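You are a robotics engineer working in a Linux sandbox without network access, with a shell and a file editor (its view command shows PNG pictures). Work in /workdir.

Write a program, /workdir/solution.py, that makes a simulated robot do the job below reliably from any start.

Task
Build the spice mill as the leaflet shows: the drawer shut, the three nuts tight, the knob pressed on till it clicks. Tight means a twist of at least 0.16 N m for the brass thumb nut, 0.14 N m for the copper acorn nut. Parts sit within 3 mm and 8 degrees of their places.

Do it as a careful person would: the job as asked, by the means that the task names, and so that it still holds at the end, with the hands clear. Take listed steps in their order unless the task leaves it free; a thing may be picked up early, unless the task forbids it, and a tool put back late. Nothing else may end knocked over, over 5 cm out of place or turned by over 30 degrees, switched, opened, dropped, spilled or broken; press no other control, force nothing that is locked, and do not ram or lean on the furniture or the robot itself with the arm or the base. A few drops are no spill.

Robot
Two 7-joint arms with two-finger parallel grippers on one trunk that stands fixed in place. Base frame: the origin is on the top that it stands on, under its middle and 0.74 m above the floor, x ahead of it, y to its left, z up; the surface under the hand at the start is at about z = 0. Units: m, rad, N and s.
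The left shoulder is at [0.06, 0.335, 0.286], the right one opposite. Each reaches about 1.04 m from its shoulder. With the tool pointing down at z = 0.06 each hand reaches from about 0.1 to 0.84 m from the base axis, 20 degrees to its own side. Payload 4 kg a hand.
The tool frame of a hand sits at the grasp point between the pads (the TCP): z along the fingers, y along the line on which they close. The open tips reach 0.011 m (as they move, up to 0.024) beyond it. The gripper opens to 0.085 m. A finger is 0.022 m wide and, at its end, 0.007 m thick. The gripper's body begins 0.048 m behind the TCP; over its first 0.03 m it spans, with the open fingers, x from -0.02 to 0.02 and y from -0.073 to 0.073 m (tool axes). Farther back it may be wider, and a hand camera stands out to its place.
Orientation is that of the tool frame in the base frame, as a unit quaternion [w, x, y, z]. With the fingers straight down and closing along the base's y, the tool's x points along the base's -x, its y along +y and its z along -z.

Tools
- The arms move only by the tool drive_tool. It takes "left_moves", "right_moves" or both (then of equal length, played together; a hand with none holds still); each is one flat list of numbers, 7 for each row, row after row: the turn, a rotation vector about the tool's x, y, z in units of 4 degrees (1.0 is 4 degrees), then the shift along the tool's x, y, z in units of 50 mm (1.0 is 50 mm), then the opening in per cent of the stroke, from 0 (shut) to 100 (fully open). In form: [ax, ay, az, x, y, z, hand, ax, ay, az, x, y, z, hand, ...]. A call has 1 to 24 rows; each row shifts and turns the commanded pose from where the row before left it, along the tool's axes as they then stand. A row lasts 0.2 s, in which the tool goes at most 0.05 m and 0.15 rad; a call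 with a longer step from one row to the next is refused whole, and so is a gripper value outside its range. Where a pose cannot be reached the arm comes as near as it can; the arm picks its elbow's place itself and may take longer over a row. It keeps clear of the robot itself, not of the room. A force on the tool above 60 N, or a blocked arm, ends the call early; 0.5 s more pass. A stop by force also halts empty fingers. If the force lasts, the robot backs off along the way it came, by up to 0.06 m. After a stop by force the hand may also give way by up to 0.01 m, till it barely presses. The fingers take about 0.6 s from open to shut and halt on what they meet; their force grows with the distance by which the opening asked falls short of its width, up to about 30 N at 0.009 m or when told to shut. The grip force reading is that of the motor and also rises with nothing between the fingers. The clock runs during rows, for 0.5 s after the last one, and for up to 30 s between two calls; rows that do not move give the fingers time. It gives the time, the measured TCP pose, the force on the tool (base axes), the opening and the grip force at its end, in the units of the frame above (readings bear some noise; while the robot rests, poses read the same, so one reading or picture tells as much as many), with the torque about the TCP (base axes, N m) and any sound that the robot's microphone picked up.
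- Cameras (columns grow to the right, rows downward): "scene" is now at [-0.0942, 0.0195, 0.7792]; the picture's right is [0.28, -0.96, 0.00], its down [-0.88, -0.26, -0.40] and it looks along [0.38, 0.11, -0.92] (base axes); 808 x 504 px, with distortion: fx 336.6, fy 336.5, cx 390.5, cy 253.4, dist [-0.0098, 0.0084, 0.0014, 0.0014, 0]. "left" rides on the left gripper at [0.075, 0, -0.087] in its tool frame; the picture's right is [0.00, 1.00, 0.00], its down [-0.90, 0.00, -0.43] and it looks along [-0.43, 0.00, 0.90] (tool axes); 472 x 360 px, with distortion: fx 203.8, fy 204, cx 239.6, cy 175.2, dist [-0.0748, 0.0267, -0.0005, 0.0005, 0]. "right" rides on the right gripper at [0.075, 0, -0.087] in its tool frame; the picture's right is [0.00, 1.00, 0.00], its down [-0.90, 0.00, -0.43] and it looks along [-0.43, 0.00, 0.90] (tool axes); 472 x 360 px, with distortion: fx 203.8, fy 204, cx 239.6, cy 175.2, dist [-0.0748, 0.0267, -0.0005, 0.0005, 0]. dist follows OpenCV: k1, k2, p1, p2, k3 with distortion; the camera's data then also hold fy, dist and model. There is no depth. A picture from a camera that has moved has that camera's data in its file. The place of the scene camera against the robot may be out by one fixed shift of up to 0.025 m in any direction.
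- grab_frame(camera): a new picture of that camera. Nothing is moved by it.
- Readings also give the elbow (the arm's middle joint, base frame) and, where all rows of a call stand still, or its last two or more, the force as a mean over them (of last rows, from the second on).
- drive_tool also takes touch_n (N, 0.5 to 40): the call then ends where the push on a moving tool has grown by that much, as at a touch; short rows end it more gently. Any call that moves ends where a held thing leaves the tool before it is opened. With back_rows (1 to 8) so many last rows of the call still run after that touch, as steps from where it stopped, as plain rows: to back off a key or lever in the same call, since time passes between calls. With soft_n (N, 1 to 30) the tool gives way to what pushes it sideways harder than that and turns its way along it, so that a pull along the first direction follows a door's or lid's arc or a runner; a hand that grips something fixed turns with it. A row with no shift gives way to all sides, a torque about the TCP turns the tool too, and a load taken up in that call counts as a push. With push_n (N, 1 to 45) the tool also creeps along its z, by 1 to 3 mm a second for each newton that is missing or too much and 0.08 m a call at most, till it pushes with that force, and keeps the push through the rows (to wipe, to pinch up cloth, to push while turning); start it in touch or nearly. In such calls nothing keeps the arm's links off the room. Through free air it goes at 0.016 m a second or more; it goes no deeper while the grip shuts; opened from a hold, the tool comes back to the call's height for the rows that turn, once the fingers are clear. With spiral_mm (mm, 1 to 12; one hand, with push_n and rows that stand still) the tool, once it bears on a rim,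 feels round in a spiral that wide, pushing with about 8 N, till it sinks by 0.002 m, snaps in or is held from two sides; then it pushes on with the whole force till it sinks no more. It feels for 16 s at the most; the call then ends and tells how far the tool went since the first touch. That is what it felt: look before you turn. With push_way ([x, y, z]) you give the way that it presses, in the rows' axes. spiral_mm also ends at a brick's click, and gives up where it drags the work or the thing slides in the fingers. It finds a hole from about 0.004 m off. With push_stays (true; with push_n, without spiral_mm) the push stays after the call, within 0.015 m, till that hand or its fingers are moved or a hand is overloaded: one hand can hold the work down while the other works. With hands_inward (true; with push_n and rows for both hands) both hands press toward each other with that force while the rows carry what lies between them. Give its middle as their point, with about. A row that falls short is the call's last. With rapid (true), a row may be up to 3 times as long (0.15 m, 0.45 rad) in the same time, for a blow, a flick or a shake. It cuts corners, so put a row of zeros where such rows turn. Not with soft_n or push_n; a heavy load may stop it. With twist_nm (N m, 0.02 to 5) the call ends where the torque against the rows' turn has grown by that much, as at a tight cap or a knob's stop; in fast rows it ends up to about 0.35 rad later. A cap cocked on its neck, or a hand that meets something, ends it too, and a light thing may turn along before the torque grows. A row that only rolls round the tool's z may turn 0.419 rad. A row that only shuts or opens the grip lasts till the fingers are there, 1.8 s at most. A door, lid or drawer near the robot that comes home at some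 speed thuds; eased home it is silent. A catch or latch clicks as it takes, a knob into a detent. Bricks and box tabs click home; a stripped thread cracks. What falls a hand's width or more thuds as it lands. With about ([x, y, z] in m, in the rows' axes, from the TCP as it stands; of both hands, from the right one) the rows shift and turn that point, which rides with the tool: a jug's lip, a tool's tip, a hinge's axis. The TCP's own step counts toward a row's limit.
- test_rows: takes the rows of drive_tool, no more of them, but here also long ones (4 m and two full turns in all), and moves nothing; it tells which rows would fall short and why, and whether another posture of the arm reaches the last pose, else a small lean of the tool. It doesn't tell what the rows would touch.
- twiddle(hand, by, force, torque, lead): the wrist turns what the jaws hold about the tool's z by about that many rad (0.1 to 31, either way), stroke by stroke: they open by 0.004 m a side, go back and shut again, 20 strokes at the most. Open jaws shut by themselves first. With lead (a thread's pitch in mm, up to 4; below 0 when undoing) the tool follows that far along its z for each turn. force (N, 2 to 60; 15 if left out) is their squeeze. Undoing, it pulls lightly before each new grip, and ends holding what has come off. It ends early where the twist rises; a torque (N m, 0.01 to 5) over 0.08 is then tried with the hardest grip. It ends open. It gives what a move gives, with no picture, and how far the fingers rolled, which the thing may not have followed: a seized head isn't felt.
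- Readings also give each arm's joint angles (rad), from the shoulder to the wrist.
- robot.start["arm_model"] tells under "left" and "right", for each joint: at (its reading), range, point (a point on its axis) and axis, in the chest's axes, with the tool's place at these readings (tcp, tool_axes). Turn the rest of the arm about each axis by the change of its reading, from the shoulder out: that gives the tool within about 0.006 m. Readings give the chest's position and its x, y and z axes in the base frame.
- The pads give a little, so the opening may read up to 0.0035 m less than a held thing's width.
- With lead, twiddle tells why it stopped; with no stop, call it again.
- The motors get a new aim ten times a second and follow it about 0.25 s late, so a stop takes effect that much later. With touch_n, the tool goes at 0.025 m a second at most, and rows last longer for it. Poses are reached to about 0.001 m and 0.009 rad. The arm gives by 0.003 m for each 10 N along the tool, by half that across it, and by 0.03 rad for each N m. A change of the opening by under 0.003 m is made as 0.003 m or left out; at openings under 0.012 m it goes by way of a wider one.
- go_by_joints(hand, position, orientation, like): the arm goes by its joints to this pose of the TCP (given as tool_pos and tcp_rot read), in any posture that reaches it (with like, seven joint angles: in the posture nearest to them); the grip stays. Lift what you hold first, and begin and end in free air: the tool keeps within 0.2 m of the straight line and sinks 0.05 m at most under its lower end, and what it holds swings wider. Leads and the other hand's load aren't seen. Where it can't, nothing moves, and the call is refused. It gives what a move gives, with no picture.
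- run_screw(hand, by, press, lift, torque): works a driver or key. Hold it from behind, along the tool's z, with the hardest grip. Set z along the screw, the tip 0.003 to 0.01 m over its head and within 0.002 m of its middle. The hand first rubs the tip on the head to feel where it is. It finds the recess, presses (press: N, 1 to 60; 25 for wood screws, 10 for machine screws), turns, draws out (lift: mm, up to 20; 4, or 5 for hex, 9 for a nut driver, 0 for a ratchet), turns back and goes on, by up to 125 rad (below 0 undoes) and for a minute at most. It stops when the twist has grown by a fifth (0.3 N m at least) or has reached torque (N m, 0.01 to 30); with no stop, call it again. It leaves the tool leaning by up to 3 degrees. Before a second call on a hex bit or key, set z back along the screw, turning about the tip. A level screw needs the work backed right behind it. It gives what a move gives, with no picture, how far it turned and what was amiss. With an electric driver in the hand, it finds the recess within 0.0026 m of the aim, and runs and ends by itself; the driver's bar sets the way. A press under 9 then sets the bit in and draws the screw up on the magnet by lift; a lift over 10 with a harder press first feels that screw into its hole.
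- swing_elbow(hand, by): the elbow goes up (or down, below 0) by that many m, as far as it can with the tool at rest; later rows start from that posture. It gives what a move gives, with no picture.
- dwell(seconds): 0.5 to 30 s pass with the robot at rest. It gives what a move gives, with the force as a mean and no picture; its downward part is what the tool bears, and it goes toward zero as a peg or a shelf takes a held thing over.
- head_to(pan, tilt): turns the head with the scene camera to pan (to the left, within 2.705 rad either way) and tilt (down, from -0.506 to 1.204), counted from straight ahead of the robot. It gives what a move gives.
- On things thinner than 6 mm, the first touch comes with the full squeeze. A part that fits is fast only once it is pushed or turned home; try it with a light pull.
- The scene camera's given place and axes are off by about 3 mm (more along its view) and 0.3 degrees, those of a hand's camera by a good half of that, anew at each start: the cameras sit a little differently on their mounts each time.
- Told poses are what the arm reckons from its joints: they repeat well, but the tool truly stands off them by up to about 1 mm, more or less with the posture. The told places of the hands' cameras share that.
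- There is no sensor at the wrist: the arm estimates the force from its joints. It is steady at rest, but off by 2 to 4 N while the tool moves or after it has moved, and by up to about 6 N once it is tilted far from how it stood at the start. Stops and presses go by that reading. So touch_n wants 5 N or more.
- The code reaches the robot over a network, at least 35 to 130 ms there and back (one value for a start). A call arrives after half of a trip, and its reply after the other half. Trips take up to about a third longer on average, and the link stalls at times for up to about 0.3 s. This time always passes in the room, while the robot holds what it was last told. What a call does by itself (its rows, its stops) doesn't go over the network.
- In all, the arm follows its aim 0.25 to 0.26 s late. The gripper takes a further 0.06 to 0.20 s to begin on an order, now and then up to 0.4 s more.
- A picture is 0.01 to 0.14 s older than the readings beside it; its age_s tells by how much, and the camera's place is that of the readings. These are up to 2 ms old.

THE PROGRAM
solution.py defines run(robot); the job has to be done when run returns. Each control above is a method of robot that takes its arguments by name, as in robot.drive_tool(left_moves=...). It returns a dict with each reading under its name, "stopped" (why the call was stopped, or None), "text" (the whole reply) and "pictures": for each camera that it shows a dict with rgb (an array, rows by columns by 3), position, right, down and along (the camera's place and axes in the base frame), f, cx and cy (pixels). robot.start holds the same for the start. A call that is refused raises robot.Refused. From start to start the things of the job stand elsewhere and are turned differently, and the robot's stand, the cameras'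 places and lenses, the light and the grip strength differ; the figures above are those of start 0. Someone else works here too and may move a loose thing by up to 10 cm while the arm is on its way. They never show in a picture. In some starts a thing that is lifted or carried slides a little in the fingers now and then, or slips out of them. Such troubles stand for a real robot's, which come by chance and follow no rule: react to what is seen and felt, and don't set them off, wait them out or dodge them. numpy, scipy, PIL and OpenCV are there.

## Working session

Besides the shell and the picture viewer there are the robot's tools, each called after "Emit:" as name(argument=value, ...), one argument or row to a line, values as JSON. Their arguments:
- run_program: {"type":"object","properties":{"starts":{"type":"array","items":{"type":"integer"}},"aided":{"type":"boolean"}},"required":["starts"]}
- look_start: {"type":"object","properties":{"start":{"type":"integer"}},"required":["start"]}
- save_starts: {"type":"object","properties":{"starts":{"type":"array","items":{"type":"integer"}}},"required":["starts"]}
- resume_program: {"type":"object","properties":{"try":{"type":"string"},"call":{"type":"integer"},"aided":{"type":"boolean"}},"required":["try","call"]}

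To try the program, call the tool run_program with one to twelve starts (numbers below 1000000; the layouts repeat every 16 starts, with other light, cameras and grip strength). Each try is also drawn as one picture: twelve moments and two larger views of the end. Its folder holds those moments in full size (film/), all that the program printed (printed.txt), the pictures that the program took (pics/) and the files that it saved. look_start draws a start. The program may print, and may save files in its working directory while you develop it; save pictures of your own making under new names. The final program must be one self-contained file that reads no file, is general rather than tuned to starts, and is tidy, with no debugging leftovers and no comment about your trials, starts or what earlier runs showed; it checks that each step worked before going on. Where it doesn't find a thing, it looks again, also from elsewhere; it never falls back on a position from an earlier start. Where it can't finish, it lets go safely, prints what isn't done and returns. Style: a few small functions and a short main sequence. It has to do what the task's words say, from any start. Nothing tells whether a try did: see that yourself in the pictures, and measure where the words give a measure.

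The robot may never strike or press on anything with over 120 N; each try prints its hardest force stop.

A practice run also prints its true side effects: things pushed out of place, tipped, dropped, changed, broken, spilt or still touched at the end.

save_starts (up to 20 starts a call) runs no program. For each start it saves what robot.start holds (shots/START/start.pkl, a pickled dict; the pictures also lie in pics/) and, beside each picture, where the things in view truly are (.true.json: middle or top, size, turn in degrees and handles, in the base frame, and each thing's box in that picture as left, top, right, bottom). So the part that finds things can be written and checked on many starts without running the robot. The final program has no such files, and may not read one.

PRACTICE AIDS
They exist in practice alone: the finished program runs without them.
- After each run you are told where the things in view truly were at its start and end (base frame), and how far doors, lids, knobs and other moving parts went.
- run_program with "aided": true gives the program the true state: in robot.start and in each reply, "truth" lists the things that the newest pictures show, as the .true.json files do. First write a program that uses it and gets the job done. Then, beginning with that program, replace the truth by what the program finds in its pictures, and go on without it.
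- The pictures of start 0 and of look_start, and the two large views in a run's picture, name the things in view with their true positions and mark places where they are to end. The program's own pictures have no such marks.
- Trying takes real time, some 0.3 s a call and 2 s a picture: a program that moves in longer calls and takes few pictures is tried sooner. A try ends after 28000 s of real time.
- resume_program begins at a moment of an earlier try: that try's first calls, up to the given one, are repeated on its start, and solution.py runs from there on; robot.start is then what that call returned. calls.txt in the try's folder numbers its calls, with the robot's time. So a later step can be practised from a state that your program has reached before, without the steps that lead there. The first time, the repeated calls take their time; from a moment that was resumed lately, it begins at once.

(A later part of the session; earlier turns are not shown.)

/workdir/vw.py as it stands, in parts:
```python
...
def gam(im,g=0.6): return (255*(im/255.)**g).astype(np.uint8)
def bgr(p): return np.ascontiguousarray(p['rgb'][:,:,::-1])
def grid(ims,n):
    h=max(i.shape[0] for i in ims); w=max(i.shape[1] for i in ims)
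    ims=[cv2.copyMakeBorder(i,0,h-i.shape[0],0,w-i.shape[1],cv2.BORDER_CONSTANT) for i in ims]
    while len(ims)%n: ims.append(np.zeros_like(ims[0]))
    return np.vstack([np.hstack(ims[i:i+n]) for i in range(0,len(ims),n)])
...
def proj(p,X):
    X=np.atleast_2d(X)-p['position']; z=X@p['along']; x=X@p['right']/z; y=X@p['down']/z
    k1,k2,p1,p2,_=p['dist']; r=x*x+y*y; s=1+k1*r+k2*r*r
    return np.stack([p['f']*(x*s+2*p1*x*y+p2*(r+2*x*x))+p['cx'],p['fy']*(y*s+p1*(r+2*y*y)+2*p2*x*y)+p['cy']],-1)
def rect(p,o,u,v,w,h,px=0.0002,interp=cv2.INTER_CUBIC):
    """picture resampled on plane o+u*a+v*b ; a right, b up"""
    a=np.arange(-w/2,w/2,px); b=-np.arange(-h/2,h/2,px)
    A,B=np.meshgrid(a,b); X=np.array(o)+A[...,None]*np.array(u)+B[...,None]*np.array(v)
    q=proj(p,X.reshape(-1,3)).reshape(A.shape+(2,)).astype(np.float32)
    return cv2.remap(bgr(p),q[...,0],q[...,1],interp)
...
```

View /workdir/v/a.png

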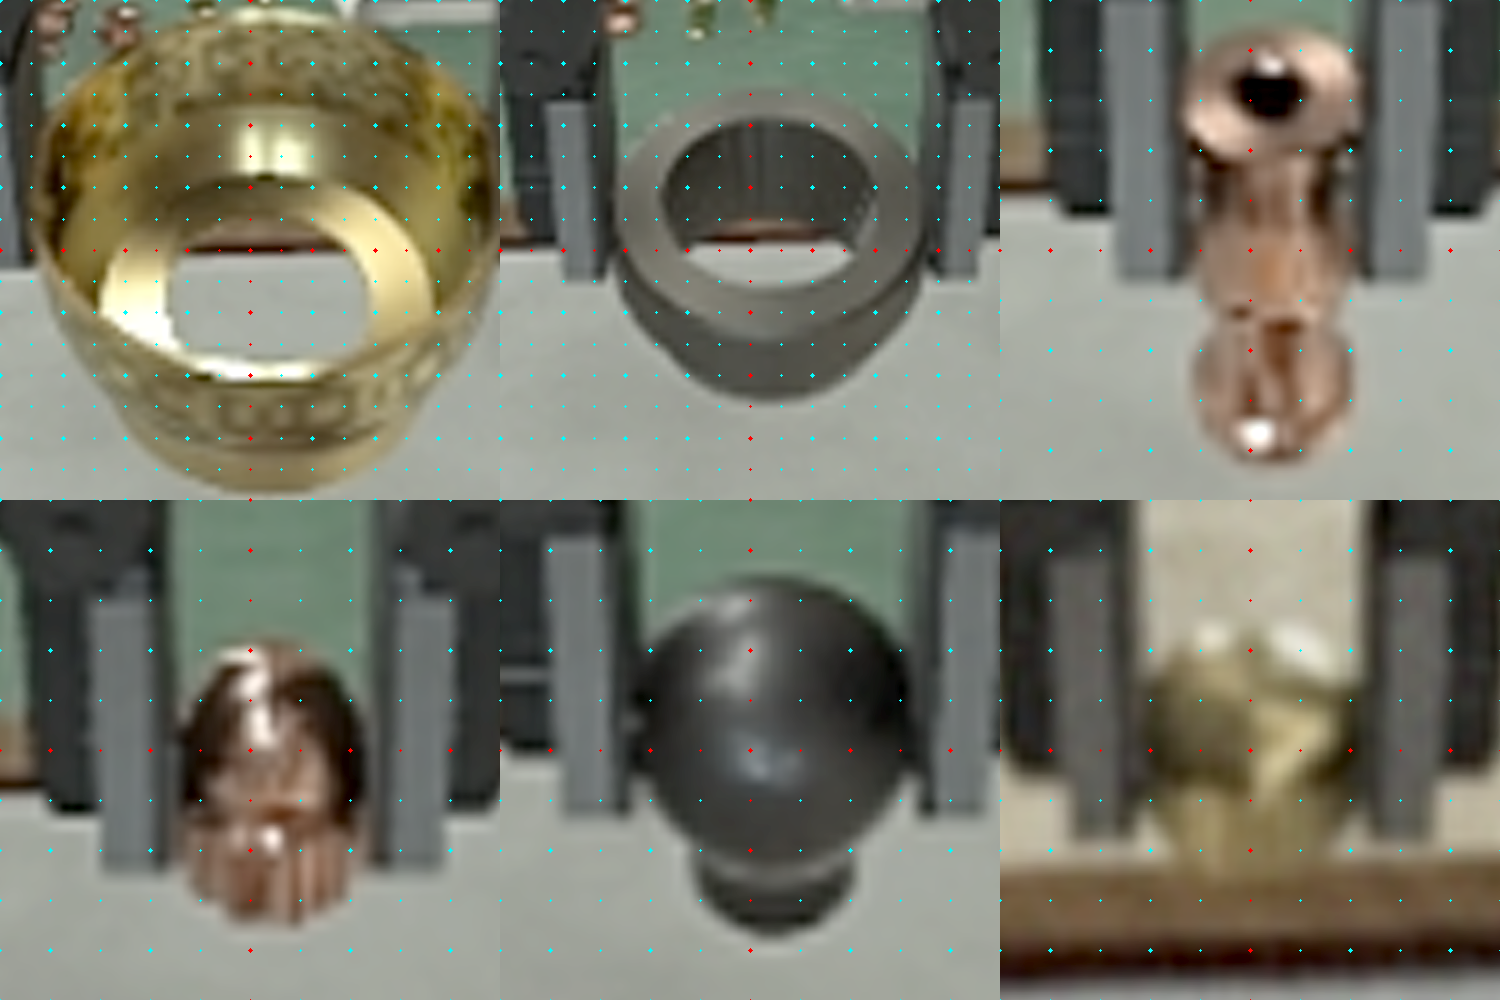

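```bash
cd /workdir && python -c "
from vw import *
import json
ims=[]
for s in range(16):
    d=pickle.load(open(f'shots/{s}/start.pkl','rb')); p=d['pictures']['scene']
    px=0.004; im=gam(rect(p,[0.45,0,0],[0,-1,0],[1,0,0],2.0,1.6,px),0.8)
    f=lambda X:(int((1.0-X[1])/px),int((1.25-X[0])/px))
    for h,sg in(('left',1),('right',-1)):
        cv2.circle(im,f([0.06,sg*0.33]),int(0.7/px),(255,0,0),1); cv2.circle(im,f([0.06,sg*0.33]),int(0.26/px),(255,0,0),1)
        cv2.circle(im,f(d[h+'_tool_pos']),4,(0,255,0),-1); cv2.circle(im,f(d[h+'_elbow']),4,(0,255,255),-1)
    for c in('scene','left','right'):
      for t in json.load(open(f'shots/{s}/pics/000_{c}.true.json'))['things']:
        if t['name']=='leaflet':
            a=np.radians(t['yaw']); R=np.array([[np.cos(a),-np.sin(a)],[np.sin(a),np.cos(a)]])
            cv2.polylines(im,[np.array([f(t['centre'][:2]+R@[x*0.21,y*0.0965]) for x,y in((1,1),(1,-1),(-1,-1),(-1,1))])],True,(0,0,255))
        else: cv2.circle(im,f(t['centre']),2,(0,0,255),-1)
    cv2.putText(im,str(s),(5,20),0,0.7,(255,255,255),2); ims.append(im)
cv2.imwrite('v/a.png',grid(ims,4))
"
```

```text
(no output)
```

View /workdir/v/a.png

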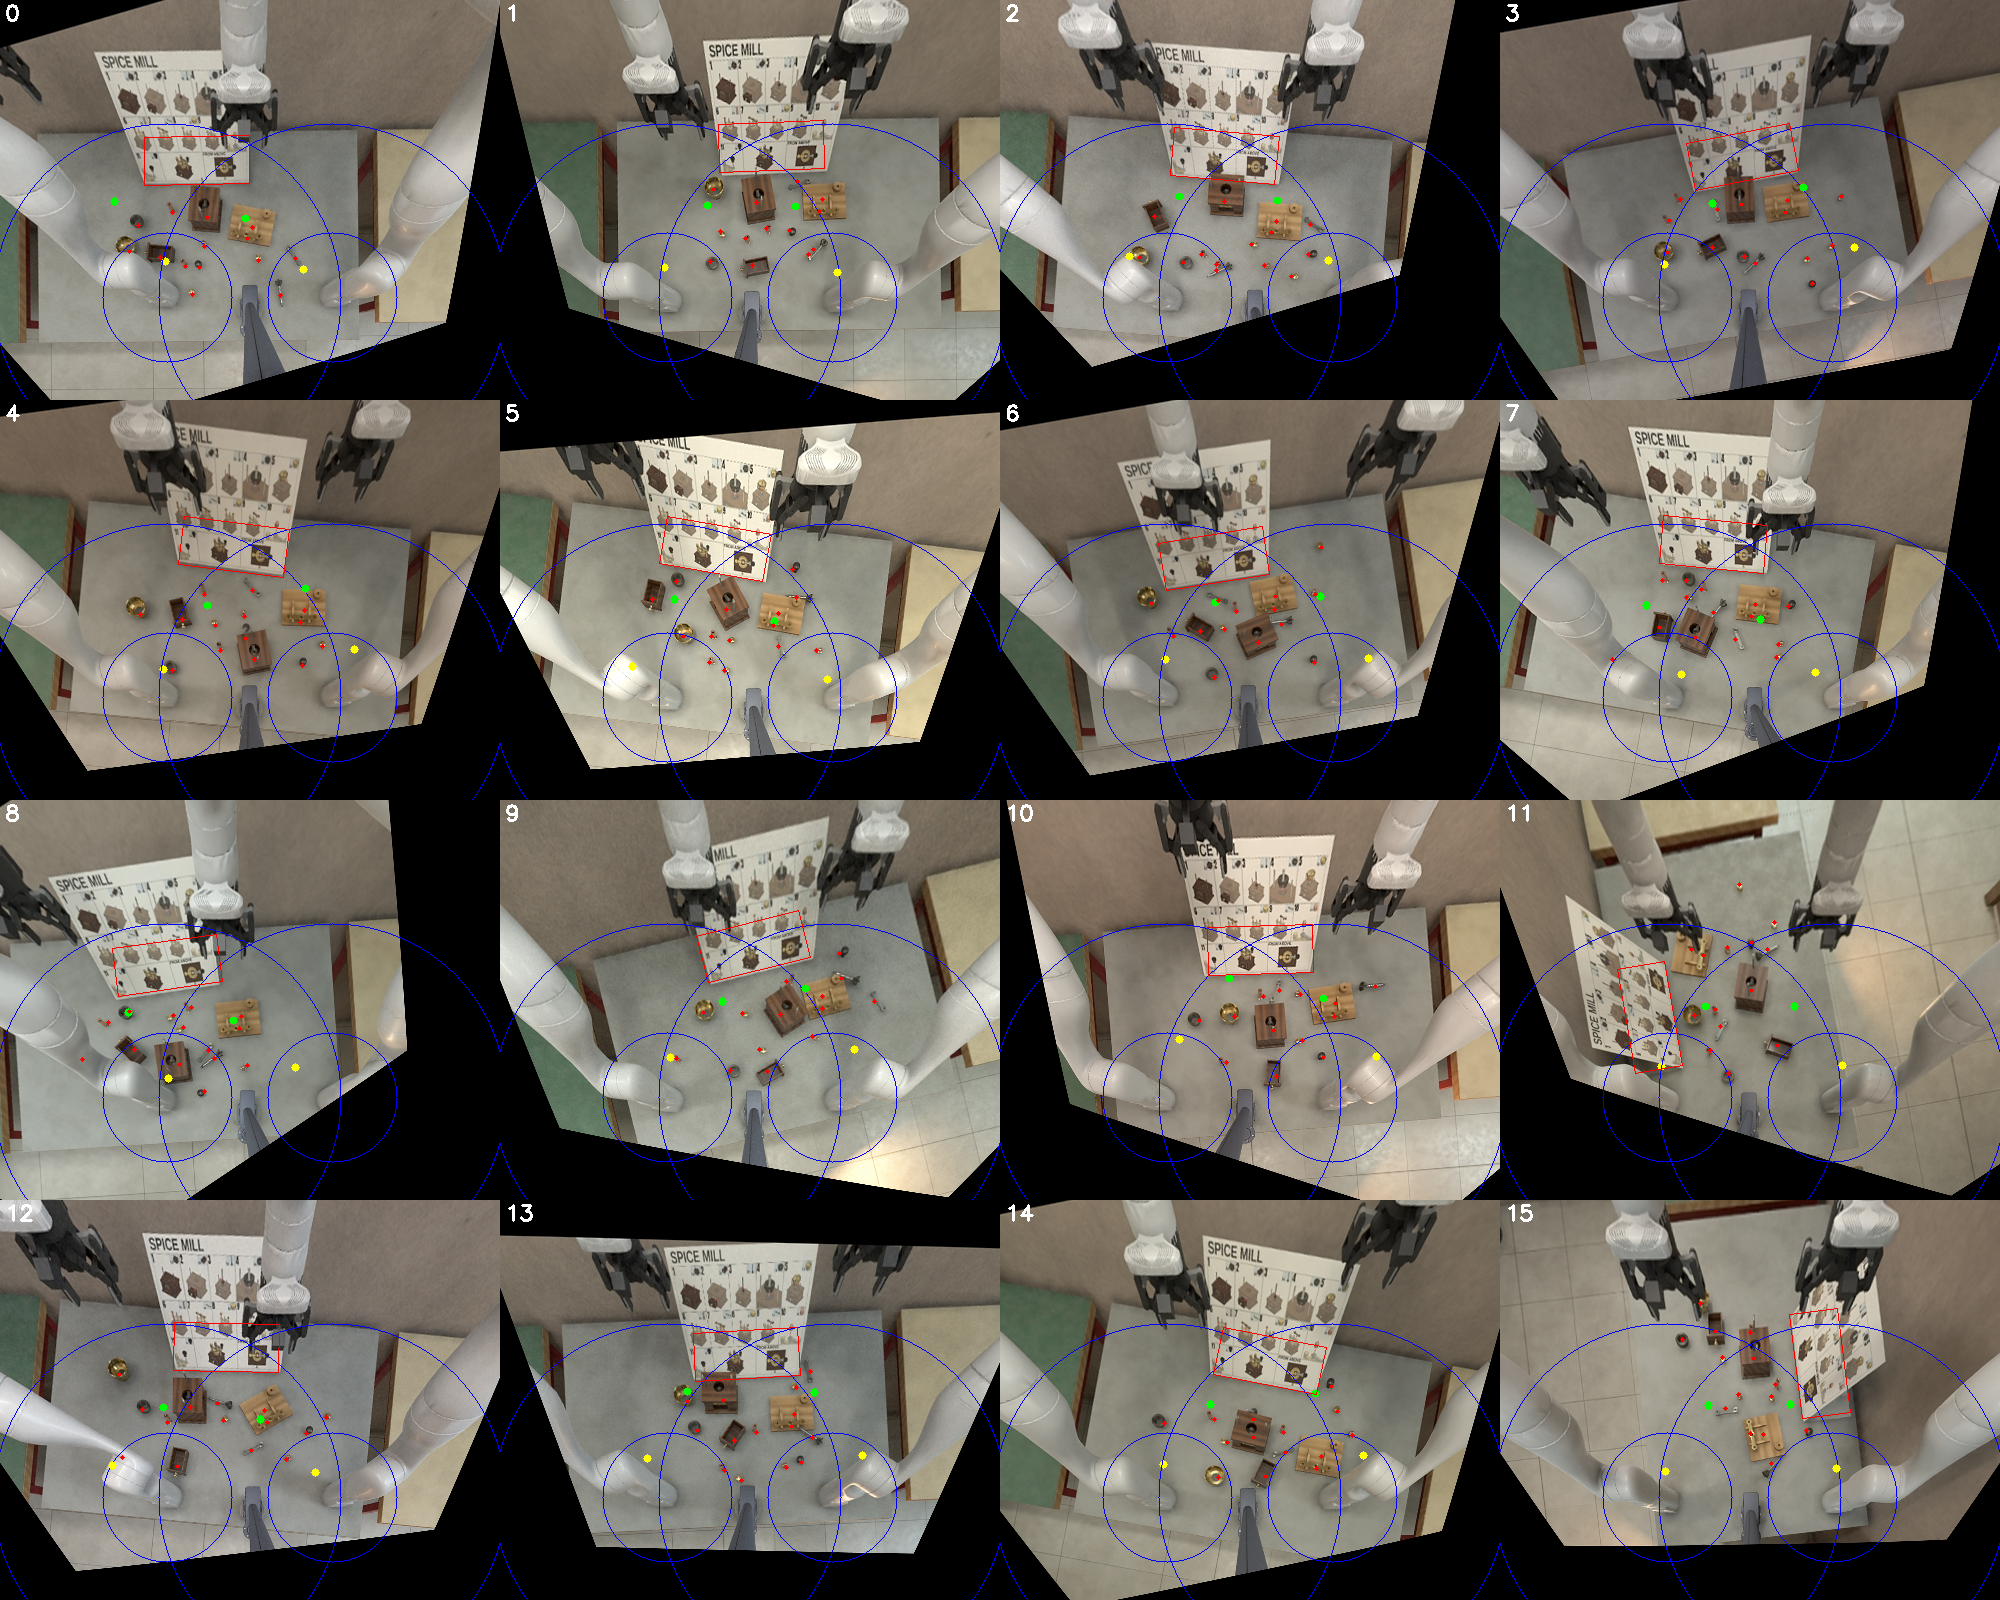

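```bash
cd /workdir
mkdir -p src && cat > src/a_geom.py <<'EOF'
"""Builds the spice mill of the leaflet with two arms.

Each part has a small 3-D model. It is found by laying the model's edges over those in the
pictures, gripped in a way that also suits its seat, and lowered there by touch.
Poses are 4 x 4 matrices in the base frame; shapes are written in mm, all else in m.
"""
from dataclasses import dataclass
from functools import lru_cache

import cv2
import numpy as np
from numpy.linalg import inv, norm
from scipy.spatial.transform import Rotation


class Trouble(Exception):
    """A step did not turn out as it should."""


# ---------------------------------------------------------------- poses

def shift(x=0.0, y=0.0, z=0.0):
    """A translation, or an array of them."""
    xyz = np.stack(np.broadcast_arrays(x, y, z), -1)
    pose = np.tile(np.eye(4), xyz.shape[:-1] + (1, 1))
    pose[..., :3, 3] = xyz
    return pose


def motion(six):
    """The pose(s) for x, y, z and a rotation vector."""
    six = np.asarray(six, float)
    pose = shift(*six.T[:3])
    pose[..., :3, :3] = Rotation.from_rotvec(six[..., 3:]).as_matrix()
    return pose


def turn(axis, degrees):
    """A rotation about 'x', 'y' or 'z', or an array of them."""
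    return motion(np.multiply.outer(np.radians(degrees), np.eye(6)[3 + 'xyz'.index(axis)]))


def combos(*sets):
    """Every product of one pose from each set."""
    poses = np.eye(4)[None]
    for more in sets:
        poses = (poses[:, None] @ np.reshape(more, (1, -1, 4, 4))).reshape(-1, 4, 4)
    return poses


def moved(pose, points):
    return points @ np.swapaxes(pose[..., :3, :3], -1, -2) + pose[..., None, :3, 3]


def place(pose):
    return pose[..., :3, 3]


def heading(pose):
    return np.degrees(np.arctan2(pose[..., 1, 0], pose[..., 0, 0]))


def tilt(pose):
    return np.degrees(np.arccos(np.clip(pose[..., 2, 2], -1, 1)))


def rotvec(pose):
    return Rotation.from_matrix(pose[..., :3, :3]).as_rotvec()


def unit(vectors):
    return vectors / (norm(vectors, axis=-1, keepdims=True) + 1e-12)


def all_round(step):
    return turn('z', np.arange(0, 360, step))


SAME = np.eye(4)
DOWN = turn('y', 180)


EOF
cat > src/b_shapes.py <<'EOF'
# ---------------------------------------------------------------- shapes

def loft(section, rings, x=0, y=0):
    """A solid as a grid of corners: the section scaled to each ring (half x, half y, z)."""
    return np.array([[(x + a * u, y + b * v, z) for u, v in section] for a, b, z in rings]) / 1000


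def lathe(*profile, x=0, y=0):
    angles = np.arange(24) * np.pi / 12
    circle = 1.006 * np.c_[np.cos(angles), np.sin(angles)]
    return loft(circle, [(r, r, z) for r, z in profile], x, y)


def rod(radius, foot, top, x=0, y=0):
    return lathe((0, foot), (radius, foot), (radius, top), (0, top), x=x, y=y)


def block(wide, deep, foot, top, x=0, y=0, wall=0):
    """A block, or with a wall an open tray."""
    a, b = wide / 2, deep / 2
    lid = [(a - wall, b - wall, top), (a - wall, b - wall, wall), (0, 0, wall)] if wall else [(0, 0, top)]
    return loft([(1, 1), (-1, 1), (-1, -1), (1, -1)], [(0, 0, foot), (a, b, foot), (a, b, top)] + lid, x, y)


def edge_samples(grid, spacing):
    """Rows of: a point on an edge, its stretch of the edge, the normals of both faces there."""
    ahead = np.roll(grid, -1, 1)
    normal = unit(np.cross(ahead[1:] - grid[:-1], grid[1:] - ahead[:-1]))
    edges = np.concatenate([np.stack([grid[1:], ahead[1:], normal, np.roll(normal, -1, 0)], 2),
                            np.stack([grid[:-1], grid[1:], normal, np.roll(normal, 1, 1)], 2)])
    for a, b, left, right in edges.reshape(-1, 4, 3):
        count = int(np.ceil(norm(b - a) / spacing))
        for i in range(count):
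            yield a + (b - a) * (i + 0.5) / count, (b - a) / count, left, right


def quads(grid):
    ahead = np.roll(grid, -1, 1)
    return np.stack([grid[:-1], ahead[:-1], ahead[1:], grid[1:]], 2).reshape(-1, 4, 3)


def surface(solids, spacing):
    """Points all over the solids."""
    points = []
    for a, b, c, d in np.concatenate([quads(grid) for grid in solids]):
        across, up = (2 + int(length / spacing) for length in (max(norm(b - a), norm(c - d)), norm(d - a)))
        points.append(np.linspace(np.linspace(a, b, across), np.linspace(d, c, across), up).reshape(-1, 3))
    points = np.concatenate(points)
    return points[np.unique(np.round(points * 2 / spacing), axis=0, return_index=True)[1]]


def hidden(points, eye, triangles):
    """Which points lie behind one of the triangles, seen from the eye."""
    corners = triangles - eye
    corners = corners[np.linalg.det(corners) < -1e-13]
    weights = np.float32(points - eye) @ np.float32(inv(corners).transpose(2, 1, 0))
    return ((weights.min(0) > 0) & (weights.sum(0) > 1.006)).any(1)


class Shape:
    def __init__(self, *solids, spacing=0.002):
        faces = np.concatenate([quads(grid) for grid in solids])
        self.triangles = np.concatenate([faces[:, [0, 1, 2]], faces[:, [0, 2, 3]]])
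        self.edges = np.array([row for grid in solids for row in edge_samples(grid, 1.5 * spacing)])
        self.points = surface(solids, spacing)
        self.middle = (self.points.min(0) + self.points.max(0)) / 2
        self.radius = norm(self.points - self.middle, axis=1).max()

    def outline(self, eye):
        """Points, stretches and weights of the outlines and creases seen from the eye."""
        point, stretch, left, right = self.edges.transpose(1, 0, 2)
        shown = [((eye - point) * normal).sum(1) > 0 for normal in (left, right)]
        crease = shown[0] & shown[1] & ((left * right).sum(1) < 0.4)
        weight = (shown[0] != shown[1]) + 0.4 * crease
        keep = np.flatnonzero(weight)
        keep = keep[~hidden(point[keep], eye, self.triangles)]
        return point[keep], stretch[keep], weight[keep]


FORWARD = turn('x', 90)
PILLAR_HALF = [(3.6, 0), (8, 0), (8, 3), (5.5, 6), (5.5, 11), (8, 18)]
SHAPES = {
    'box': Shape(block(132, 113, 0, 8), block(117, 100, 8, 62), block(127, 107, 62, 72), rod(20, 71.9, 72.1),
                 block(58, 0.2, 8, 43, y=-50), block(46, 0.2, 46, 59, y=-50), rod(3, 72, 127, x=50), rod(3, 72, 127, x=-50)),
    'drawer': Shape(block(56, 89, 0, 32, y=11.5, wall=4), block(68, 6, 0, 39, y=-36),
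                    moved(FORWARD, lathe((0, 39), (3, 39), (3, 47), (7, 50), (7, 53), (4, 56), (0, 56), y=20))),
    'spindle': Shape(lathe((0, 0), (2.5, 0), (2.5, 7), (15, 7), (13.5, 15), (9.5, 24), (6, 30), (4.5, 30),
                           (4.5, 97), (4.2, 106), (3, 106), (3, 112), (0, 112))),
    'ring': Shape(lathe((16.4, 0), (19.6, 0), (19.6, 12), (24, 12), (24, 22), (16.4, 22), (16.4, 0))),
    'hopper': Shape(lathe((24.5, 0), (27, 0), (27, 10), (32, 22), (35.5, 33), (35.5, 37), (33.5, 37), (30, 22),
                          (25, 10), (16.5, 9), (16.5, 7), (24.5, 7), (24.5, 0))),
    'pillar': Shape(lathe(*PILLAR_HALF, *[(r, 41 - z) for r, z in PILLAR_HALF[::-1]], (3.6, 0))),
    'bridge': Shape(*[lathe((r, 0), (10, 0), (10, 8), (r, 8), (r, 0), x=x) for x, r in ((-50, 3.7), (0, 6), (50, 3.7))],
                    block(36, 13.5, 0, 7, x=25), block(36, 13.5, 0, 7, x=-25)),
    'thumb nut': Shape(lathe((0, 0), (11.3, 0), (11.3, 12), (9, 14), (0, 15))),
    'crank': Shape(block(18, 18, 0, 9), block(7.5, 7.5, 8.9, 9.1), block(58, 12, 0, 6, x=37),
                   rod(9, 0, 9, x=72), rod(2.7, 9, 24, x=72)),
    'acorn nut': Shape(lathe((0, 0), (10.2, 0), (10.2, 10), (9.3, 14), (7.7, 19), (4.5, 22.7), (0, 24))),
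    'knob': Shape(lathe((0, 0), (8.5, 0), (8.5, 4), (7, 7), (12, 11), (14.4, 16), (14.4, 20), (12, 25.5), (7, 29.7), (0, 31))),
    'board': Shape(block(170, 140, 0, 8), spacing=0.003),
    'leaflet': Shape(moved(turn('x', 54), block(420, 327, -1, 0, y=163.5)), spacing=0.004),
}


EOF
cat > src/c_sight.py <<'EOF'
# ---------------------------------------------------------------- sight

class View:
    """A picture with its camera, and a field that tells how strong edges are and how they run."""

    def __init__(self, picture, correction=SAME, cover=()):
        self.pose = np.eye(4)
        self.pose[:3] = np.array([picture[key] for key in ('right', 'down', 'along', 'position')]).T
        self.pose = self.pose @ correction
        self.focal, self.centre = picture['f'] + 1j * picture['fy'], picture['cx'] + 1j * picture['cy']
        self.lens = picture['dist'][:4]
        self.cover = np.reshape(cover, (-1, 3, 3))
        light = np.log(cv2.GaussianBlur(np.float32(picture['rgb']), (0, 0), 0.6) + 25)
        self.colour = light @ np.float32([[1 / 3, 1, 0], [1 / 3, -1, 1], [1 / 3, 0, -1]])
        slope = (cv2.Scharr(self.colour, -1, 1, 0) + 1j * cv2.Scharr(self.colour, -1, 0, 1)) / 32
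        field = (slope ** 2).sum(2)
        strength = np.sqrt(abs(field))
        self.field = field / (cv2.dilate(strength, np.ones((3, 3))) + 2 * np.median(strength) + 0.004) ** 2

    def pixels(self, points):
        """Where the points show, as column + i row."""
        x, y, z = np.moveaxis((points - place(self.pose)) @ self.pose[:3, :3], -1, 0)
        ray = (x + 1j * y) / np.maximum(z, 1e-3)
        k1, k2, p1, p2 = self.lens
        square = np.minimum(abs(ray) ** 2, 4)
        ray = ray * (1 + k1 * square + k2 * square ** 2) + 2 * square * (p2 + 1j * p1) + ray ** 2 * (p2 - 1j * p1)
        return self.centre + ray.real * self.focal.real + 1j * ray.imag * self.focal.imag

    def inside(self, pixels):
        rows, columns = self.field.shape
        return (abs(pixels.real - columns / 2) < columns / 2 - 3) & (abs(pixels.imag - rows / 2) < rows / 2 - 3)

    def edges_at(self, pixels):
        return sample(np.complex64(self.field)[..., None].view(np.float32), pixels).view(np.complex64)[..., 0]


def sample(image, pixels):
    return cv2.remap(image, np.float32(pixels.real), np.float32(pixels.imag), cv2.INTER_LINEAR)


@dataclass(eq=False)
class Thing:
    kind: str
    pose: np.ndarray
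    fitted: bool = False

    @property
    def shape(self):
        return SHAPES[self.kind]

    @property
    def middle(self):
        return moved(self.pose, self.shape.middle)[0]

    @property
    def points(self):
        return moved(self.pose, self.shape.points)


def expected_edges(thing, view, others):
    """The thing's edges that the view should show: points, directions in the picture, weights."""
    eye = place(view.pose)
    point, stretch, weight = thing.shape.outline(moved(inv(thing.pose), eye)[0])
    point, end = moved(thing.pose, point), moved(thing.pose, point + stretch)
    keep = view.inside(view.pixels(point)) & ~hidden(point, eye, view.cover)
    sight = unit(thing.middle - eye)
    for other in others:
        if other is not thing and norm(np.cross(other.middle - eye, sight)) < thing.shape.radius + other.shape.radius:
            keep &= ~hidden(point, eye, moved(other.pose, other.shape.triangles))
    run = view.pixels(end[keep]) - view.pixels(point[keep]) + 1e-9
    return point[keep], run / abs(run), weight[keep] * abs(run)


def matcher(things, views, others, frame):
    """A function that rates small motions of the things (in the frame) by how well the edges then meet."""
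    probes = frame @ motion(1e-4 * np.eye(6)) @ inv(frame)
    terms = []
    for view in views:
        point, run, weight = map(np.concatenate, zip(*[expected_edges(thing, view, others) for thing in things]))
        if len(point):
            pixels = view.pixels(point)
            rates = (view.pixels(moved(probes, point)) - pixels) / 1e-4
            terms.append((view, np.complex64(pixels), np.complex64(rates), np.complex64(-weight * run.conj() ** 2)))
    length = sum(abs(wanted).sum() for *_, wanted in terms) + 15

    def rate(steps):
        return sum(((view.edges_at(pixels + np.complex64(steps) @ rates) @ wanted).real
                    for view, pixels, rates, wanted in terms), np.zeros(len(steps))) / length
    return rate


def align(things, views, leeway, others=(), frame=None, tries=1500):
    """The motion, within about the leeway, that best lays the things on the pictures; and its rating."""
    frame = shift(*things[0].middle) if frame is None else frame
    rate, chance = matcher(things, views, others, frame), np.random.default_rng(0)
    best = np.zeros((1, 6))
    for spread in (0.6, 0.3, 0.2, 0.12, 0.07, 0.04, 0.02):
        steps = np.r_[best, chance.choice(best, tries) + chance.normal(0, spread, (tries, 6)) * np.sign(leeway)]
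        rating = rate(steps * leeway) - 0.01 * (steps ** 2).sum(1)
        best, tries = steps[np.argsort(-rating)[:12]], 250
    return frame @ motion(best[0] * leeway) @ inv(frame), rating.max()


EOF
cat > dv.py <<'EOF'
import sys,glob,pickle,time,json
for f in sorted(glob.glob('/workdir/src/[a-y]*.py')): exec(compile(open(f).read(),f,'exec'))
from vw import gam,bgr,grid,up
np.set_printoptions(precision=4,suppress=True,linewidth=170)
NAMES={'wooden mill box':'box','small wooden drawer':'drawer','steel burr spindle':'spindle','iron burr ring':'ring','brass hopper':'hopper','brass bridge bar':'bridge','copper pillar':'pillar','steel crank':'crank','brass thumb nut':'thumb nut','copper acorn nut':'acorn nut','black crank knob':'knob','wooden parts board':'board','leaflet':'leaflet'}
def tthing(t,sg=1):
    k=NAMES[t['name']]
    return Thing(k,shift(*t['centre'])@turn('z',t['yaw'])@turn('x',sg*t['tilt'])@shift(*-SHAPES[k].middle))
def draw(p,v,things,others=(),f=4,size=None,col=(0,255,0),centre=None):
    E=[expected_edges(t,v,others) for t in things]; pt=np.concatenate([e[0] for e in E]); w=np.concatenate([e[2] for e in E])
    px=v.pixels(pt); c=v.pixels(things[0].middle if centre is None else centre)
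    if size is None:
        r=max(14,1.25*max(abs((px-c).real).max(),abs((px-c).imag).max())) if len(px) else 50; size=380; f=size/2/r
    M=np.float32([[f,0,size/2-f*c.real],[0,f,size/2-f*c.imag]])
    im=cv2.warpAffine(gam(bgr(p),0.75),M,(size,size),flags=cv2.INTER_CUBIC)
    for q in (px-c)*f+size/2*(1+1j): cv2.circle(im,(int(q.real*8),int(q.imag*8)),6,col,-1,cv2.LINE_AA,3)
    return im
def label(im,s): cv2.putText(im,s,(4,16),0,0.5,(0,255,255),1,cv2.LINE_AA); return im
EOF
cat > t1.py <<'EOF'
from dv import *
P=pickle.load(open('runs/004_start2/pics.pkl','rb')); ims=[]
for p in P[2:]:
    v=View(p); c=[t for t in p['read']['truth'] if p['tag'] in t['name']]
    t=min(c,key=lambda t:abs(v.pixels(np.array(t['centre']))-240-130j)); best=None; t0=time.time()
    for sg in((1,-1) if t['tilt']>20 else (1,)):
        th=tthing(t,sg)
        for lee in(1,0.3):
            M,s=align([th],[v],lee*np.array([.005,.005,0,0,0,.05 if th.kind in('box','drawer','crank','bridge','spindle') else 0])); th.pose=M@th.pose
        if best is None or s>best[0]: best=(s,th)
    s,th=best; print(th.kind,round(s,2),(th.middle-t['centre'])*1000,round(time.time()-t0,2))
    ims.append(label(draw(p,v,[th]),'%s %.2f'%(th.kind,s)))
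cv2.imwrite('v/a.png',grid([ims[i] for i in(0,1,2,3,5,7,9,11,12,13,14,15,17,19,21)],5))
EOF
time python t1.py
```

```text
box 0.38 [0.3709 0.0325 0.    ] 0.06
box 0.34 [ 1.1557 -0.2402  0.    ] 0.05
drawer 0.4 [-0.6451  0.1242  0.    ] 0.03
drawer 0.35 [1.1035 0.0994 0.    ] 0.03
hopper 0.57 [-0.0476 -0.0413  0.    ] 0.02
hopper 0.52 [-0.2301  0.1842  0.    ] 0.02
ring 0.3 [-0.4059  0.9368  0.    ] 0.01
ring 0.3 [0.759  0.4037 0.    ] 0.01
pillar 0.26 [1.3386 0.7637 0.    ] 0.01
pillar 0.34 [0.7151 0.5704 0.    ] 0.01
spindle 0.32 [ 1.076 -1.101 -0.   ] 0.02
spindle 0.34 [-2.3044 -1.1737 -0.    ] 0.02
bridge 0.42 [-1.1924 -0.689   0.    ] 0.02
bridge 0.29 [-1.3775 -0.5147  0.    ] 0.02
crank 0.42 [-1.2546 -0.5516  0.    ] 0.01
crank 0.25 [-1.1325 -0.5956  0.    ] 0.01
thumb nut 0.54 [-1.2225 -0.7594  0.    ] 0.0
thumb nut 0.54 [-1.2335 -0.7099  0.    ] 0.01
acorn nut 0.25 [-0.5533  0.1787  0.    ] 0.01
acorn nut 0.31 [-0.8944 -0.0189  0.    ] 0.01
knob 0.66 [-1.0401 -0.3219  0.    ] 0.01
knob 0.64 [-0.7317 -0.2437  0.    ] 0.01
real	0m2.042s
user	0m2.603s
sys	0m0.233s
```

View /workdir/v/a.png

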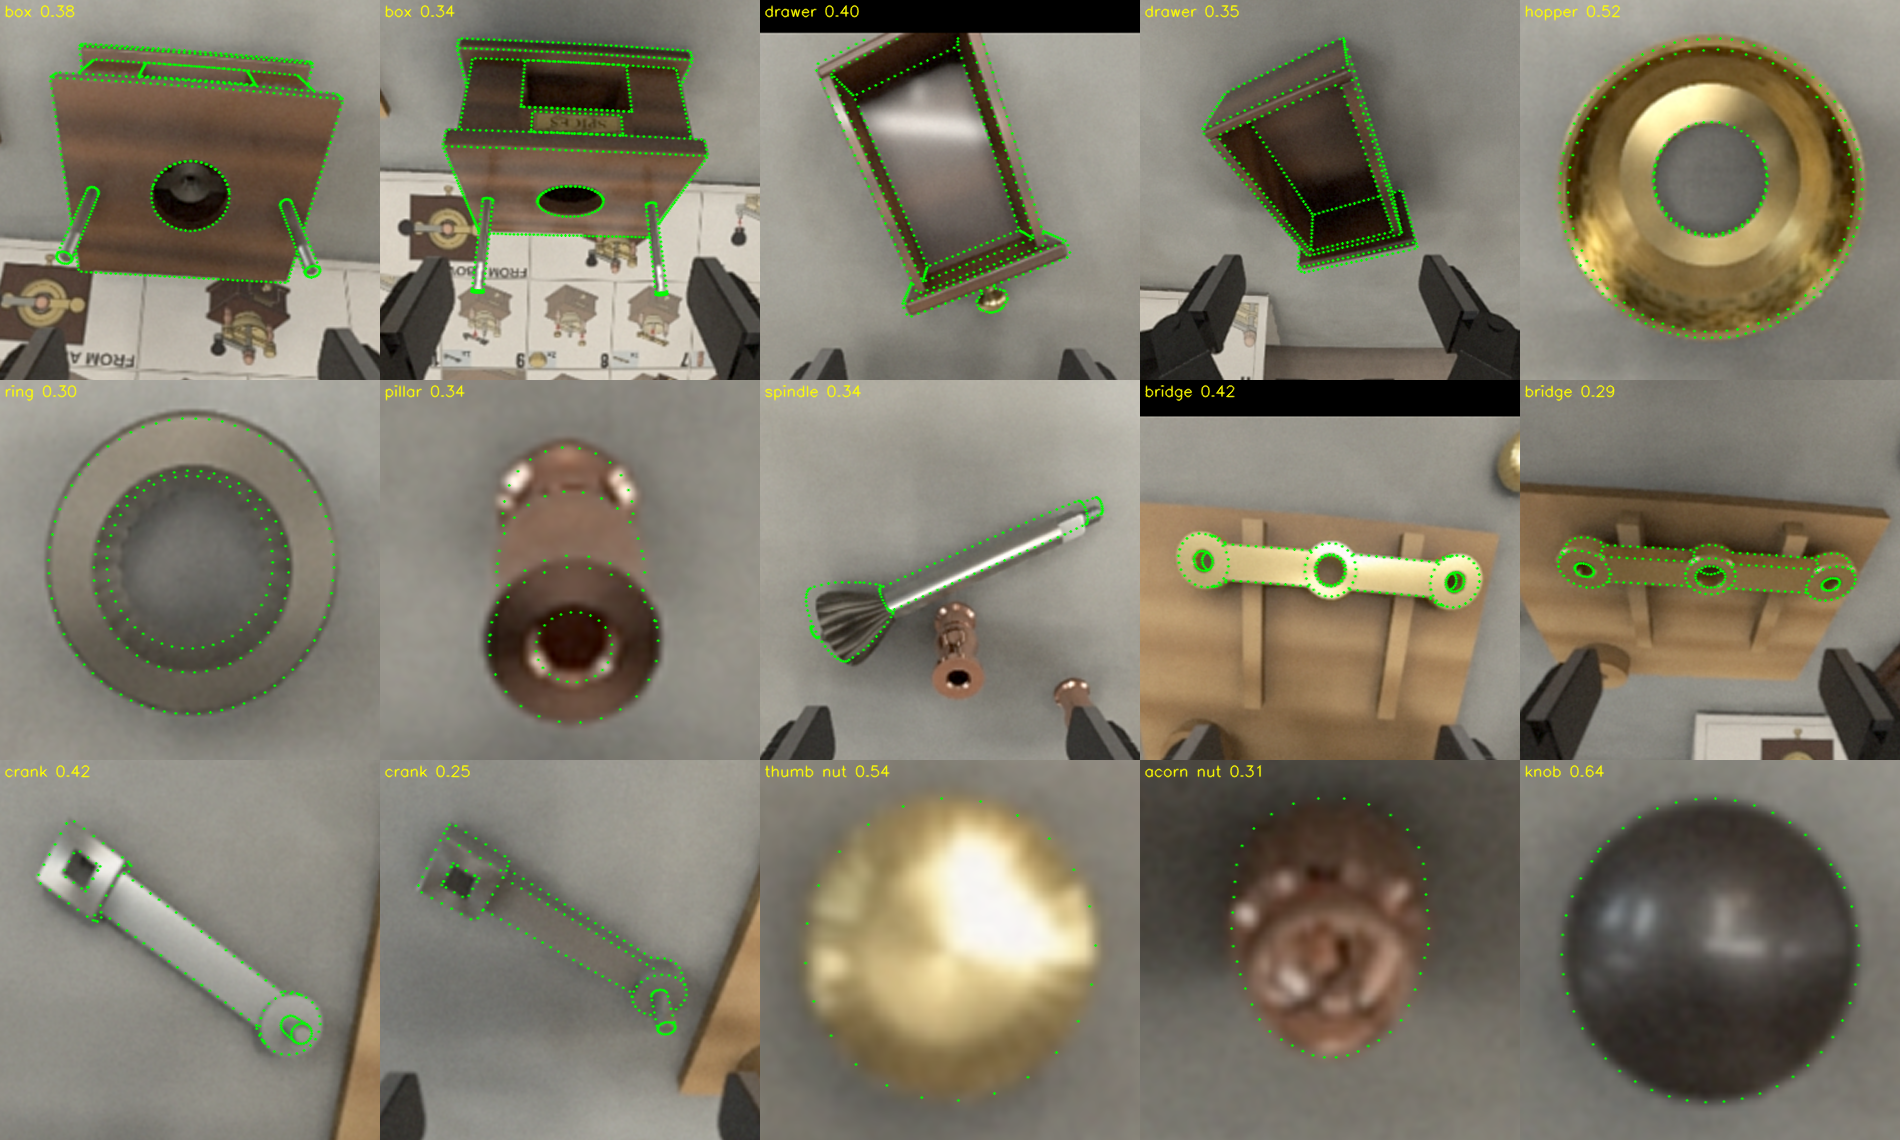

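Emit:
save_starts(
  starts=[16,17,18,19,20,21,22,23,24,25,26,27,28,29,30,31],
)

```text
shots/16: start.pkl, pics/000_scene.true.json, pics/000_right.true.json, pics/000_left.true.json
shots/17: start.pkl, pics/000_scene.true.json, pics/000_right.true.json, pics/000_left.true.json
shots/18: start.pkl, pics/000_scene.true.json, pics/000_right.true.json, pics/000_left.true.json
shots/19: start.pkl, pics/000_scene.true.json, pics/000_right.true.json, pics/000_left.true.json
shots/20: start.pkl, pics/000_scene.true.json, pics/000_right.true.json, pics/000_left.true.json
shots/21: start.pkl, pics/000_scene.true.json, pics/000_right.true.json, pics/000_left.true.json
shots/22: start.pkl, pics/000_scene.true.json, pics/000_right.true.json, pics/000_left.true.json
shots/23: start.pkl, pics/000_scene.true.json, pics/000_right.true.json, pics/000_left.true.json
shots/24: start.pkl, pics/000_scene.true.json, pics/000_right.true.json, pics/000_left.true.json
shots/25: start.pkl, pics/000_scene.true.json, pics/000_right.true.json, pics/000_left.true.json
shots/26: start.pkl, pics/000_scene.true.json, pics/000_right.true.json, pics/000_left.true.json
shots/27: start.pkl, pics/000_scene.true.json, pics/000_right.true.json, pics/000_left.true.json
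shots/28: start.pkl, pics/000_scene.true.json, pics/000_right.true.json, pics/000_left.true.json
shots/29: start.pkl, pics/000_scene.true.json, pics/000_right.true.json, pics/000_left.true.json
shots/30: start.pkl, pics/000_scene.true.json, pics/000_right.true.json, pics/000_left.true.json
shots/31: start.pkl, pics/000_scene.true.json, pics/000_right.true.json, pics/000_left.true.json
```

```bash
cd /workdir && cat > t2.py <<'EOF'
from dv import *
ims=[]
for s in range(6):
    d=pickle.load(open(f'shots/{s}/start.pkl','rb'))
    for h in('left','right'):
        p=d['pictures'][h]; v=View(p); q=d[h+'_tcp_rot']; T=shift(*d[h+'_tool_pos']); T[:3,:3]=Rotation.from_quat(q[1:]+q[:1]).as_matrix()
        C=inv(T)@v.pose; print(s,h,place(C)*1000,np.degrees(rotvec(C)).round(2),d[h+'_opening'],p['f'],p['cx'],p['cy'],p['age_s'])
        if s==0 and h=='left': ims0=up(gam(bgr(p),0.5)[180:],4)
        ims.append(up(np.hstack([gam(bgr(p),0.5)[195:275,110:190],gam(bgr(p),0.5)[195:275,290:370]]),3))
cv2.imwrite('v/a.png',grid([ims0,grid(ims,4)],1))
EOF
python t2.py
```

```text
0 left [ 75.3  -0.5 -88.1] [-19.96 -20.07  88.43] 0.0853 203.8 239.6 175.2 0.039
0 right [ 75.6008   0.3488 -86.1   ] [-19.98 -19.98  88.38] 0.0853 203.8 239.6 175.2 0.033
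1 left [ 75.2016  -0.7496 -88.5   ] [-19.88 -19.99  88.33] 0.0853 203.8 239.6 175.2 0.049
1 right [ 75.7   0.5 -86.1] [-19.92 -20.    88.36] 0.0853 203.8 239.6 175.2 0.037
2 left [ 75.3237  -0.8763 -88.2492] [-20.04 -19.88  88.35] 0.0853 203.8 239.6 175.2 0.033
2 right [ 75.728    0.4    -86.0516] [-20.   -19.94  88.4 ] 0.0853 203.8 239.6 175.2 0.035
3 left [ 75.4  -0.8 -88.1] [-19.93 -19.9   88.38] 0.0853 203.8 239.6 175.2 0.023
3 right [ 75.7291   0.5484 -86.1516] [-19.96 -19.86  88.36] 0.0853 203.8 239.6 175.2 0.042
4 left [ 75.2982  -0.9506 -88.3   ] [-20.01 -19.97  88.35] 0.0851 203.8 239.6 175.2 0.105
4 right [ 75.6   0.2 -86.2] [-20.06 -19.99  88.42] 0.0851 203.8 239.6 175.2 0.09
5 left [ 75.1238  -0.6    -88.1504] [-19.93 -19.98  88.32] 0.0851 203.8 239.6 175.2 0.106
5 right [ 75.7008   0.3486 -85.9   ] [-19.98 -19.97  88.33] 0.0851 203.8 239.6 175.2 0.111
```

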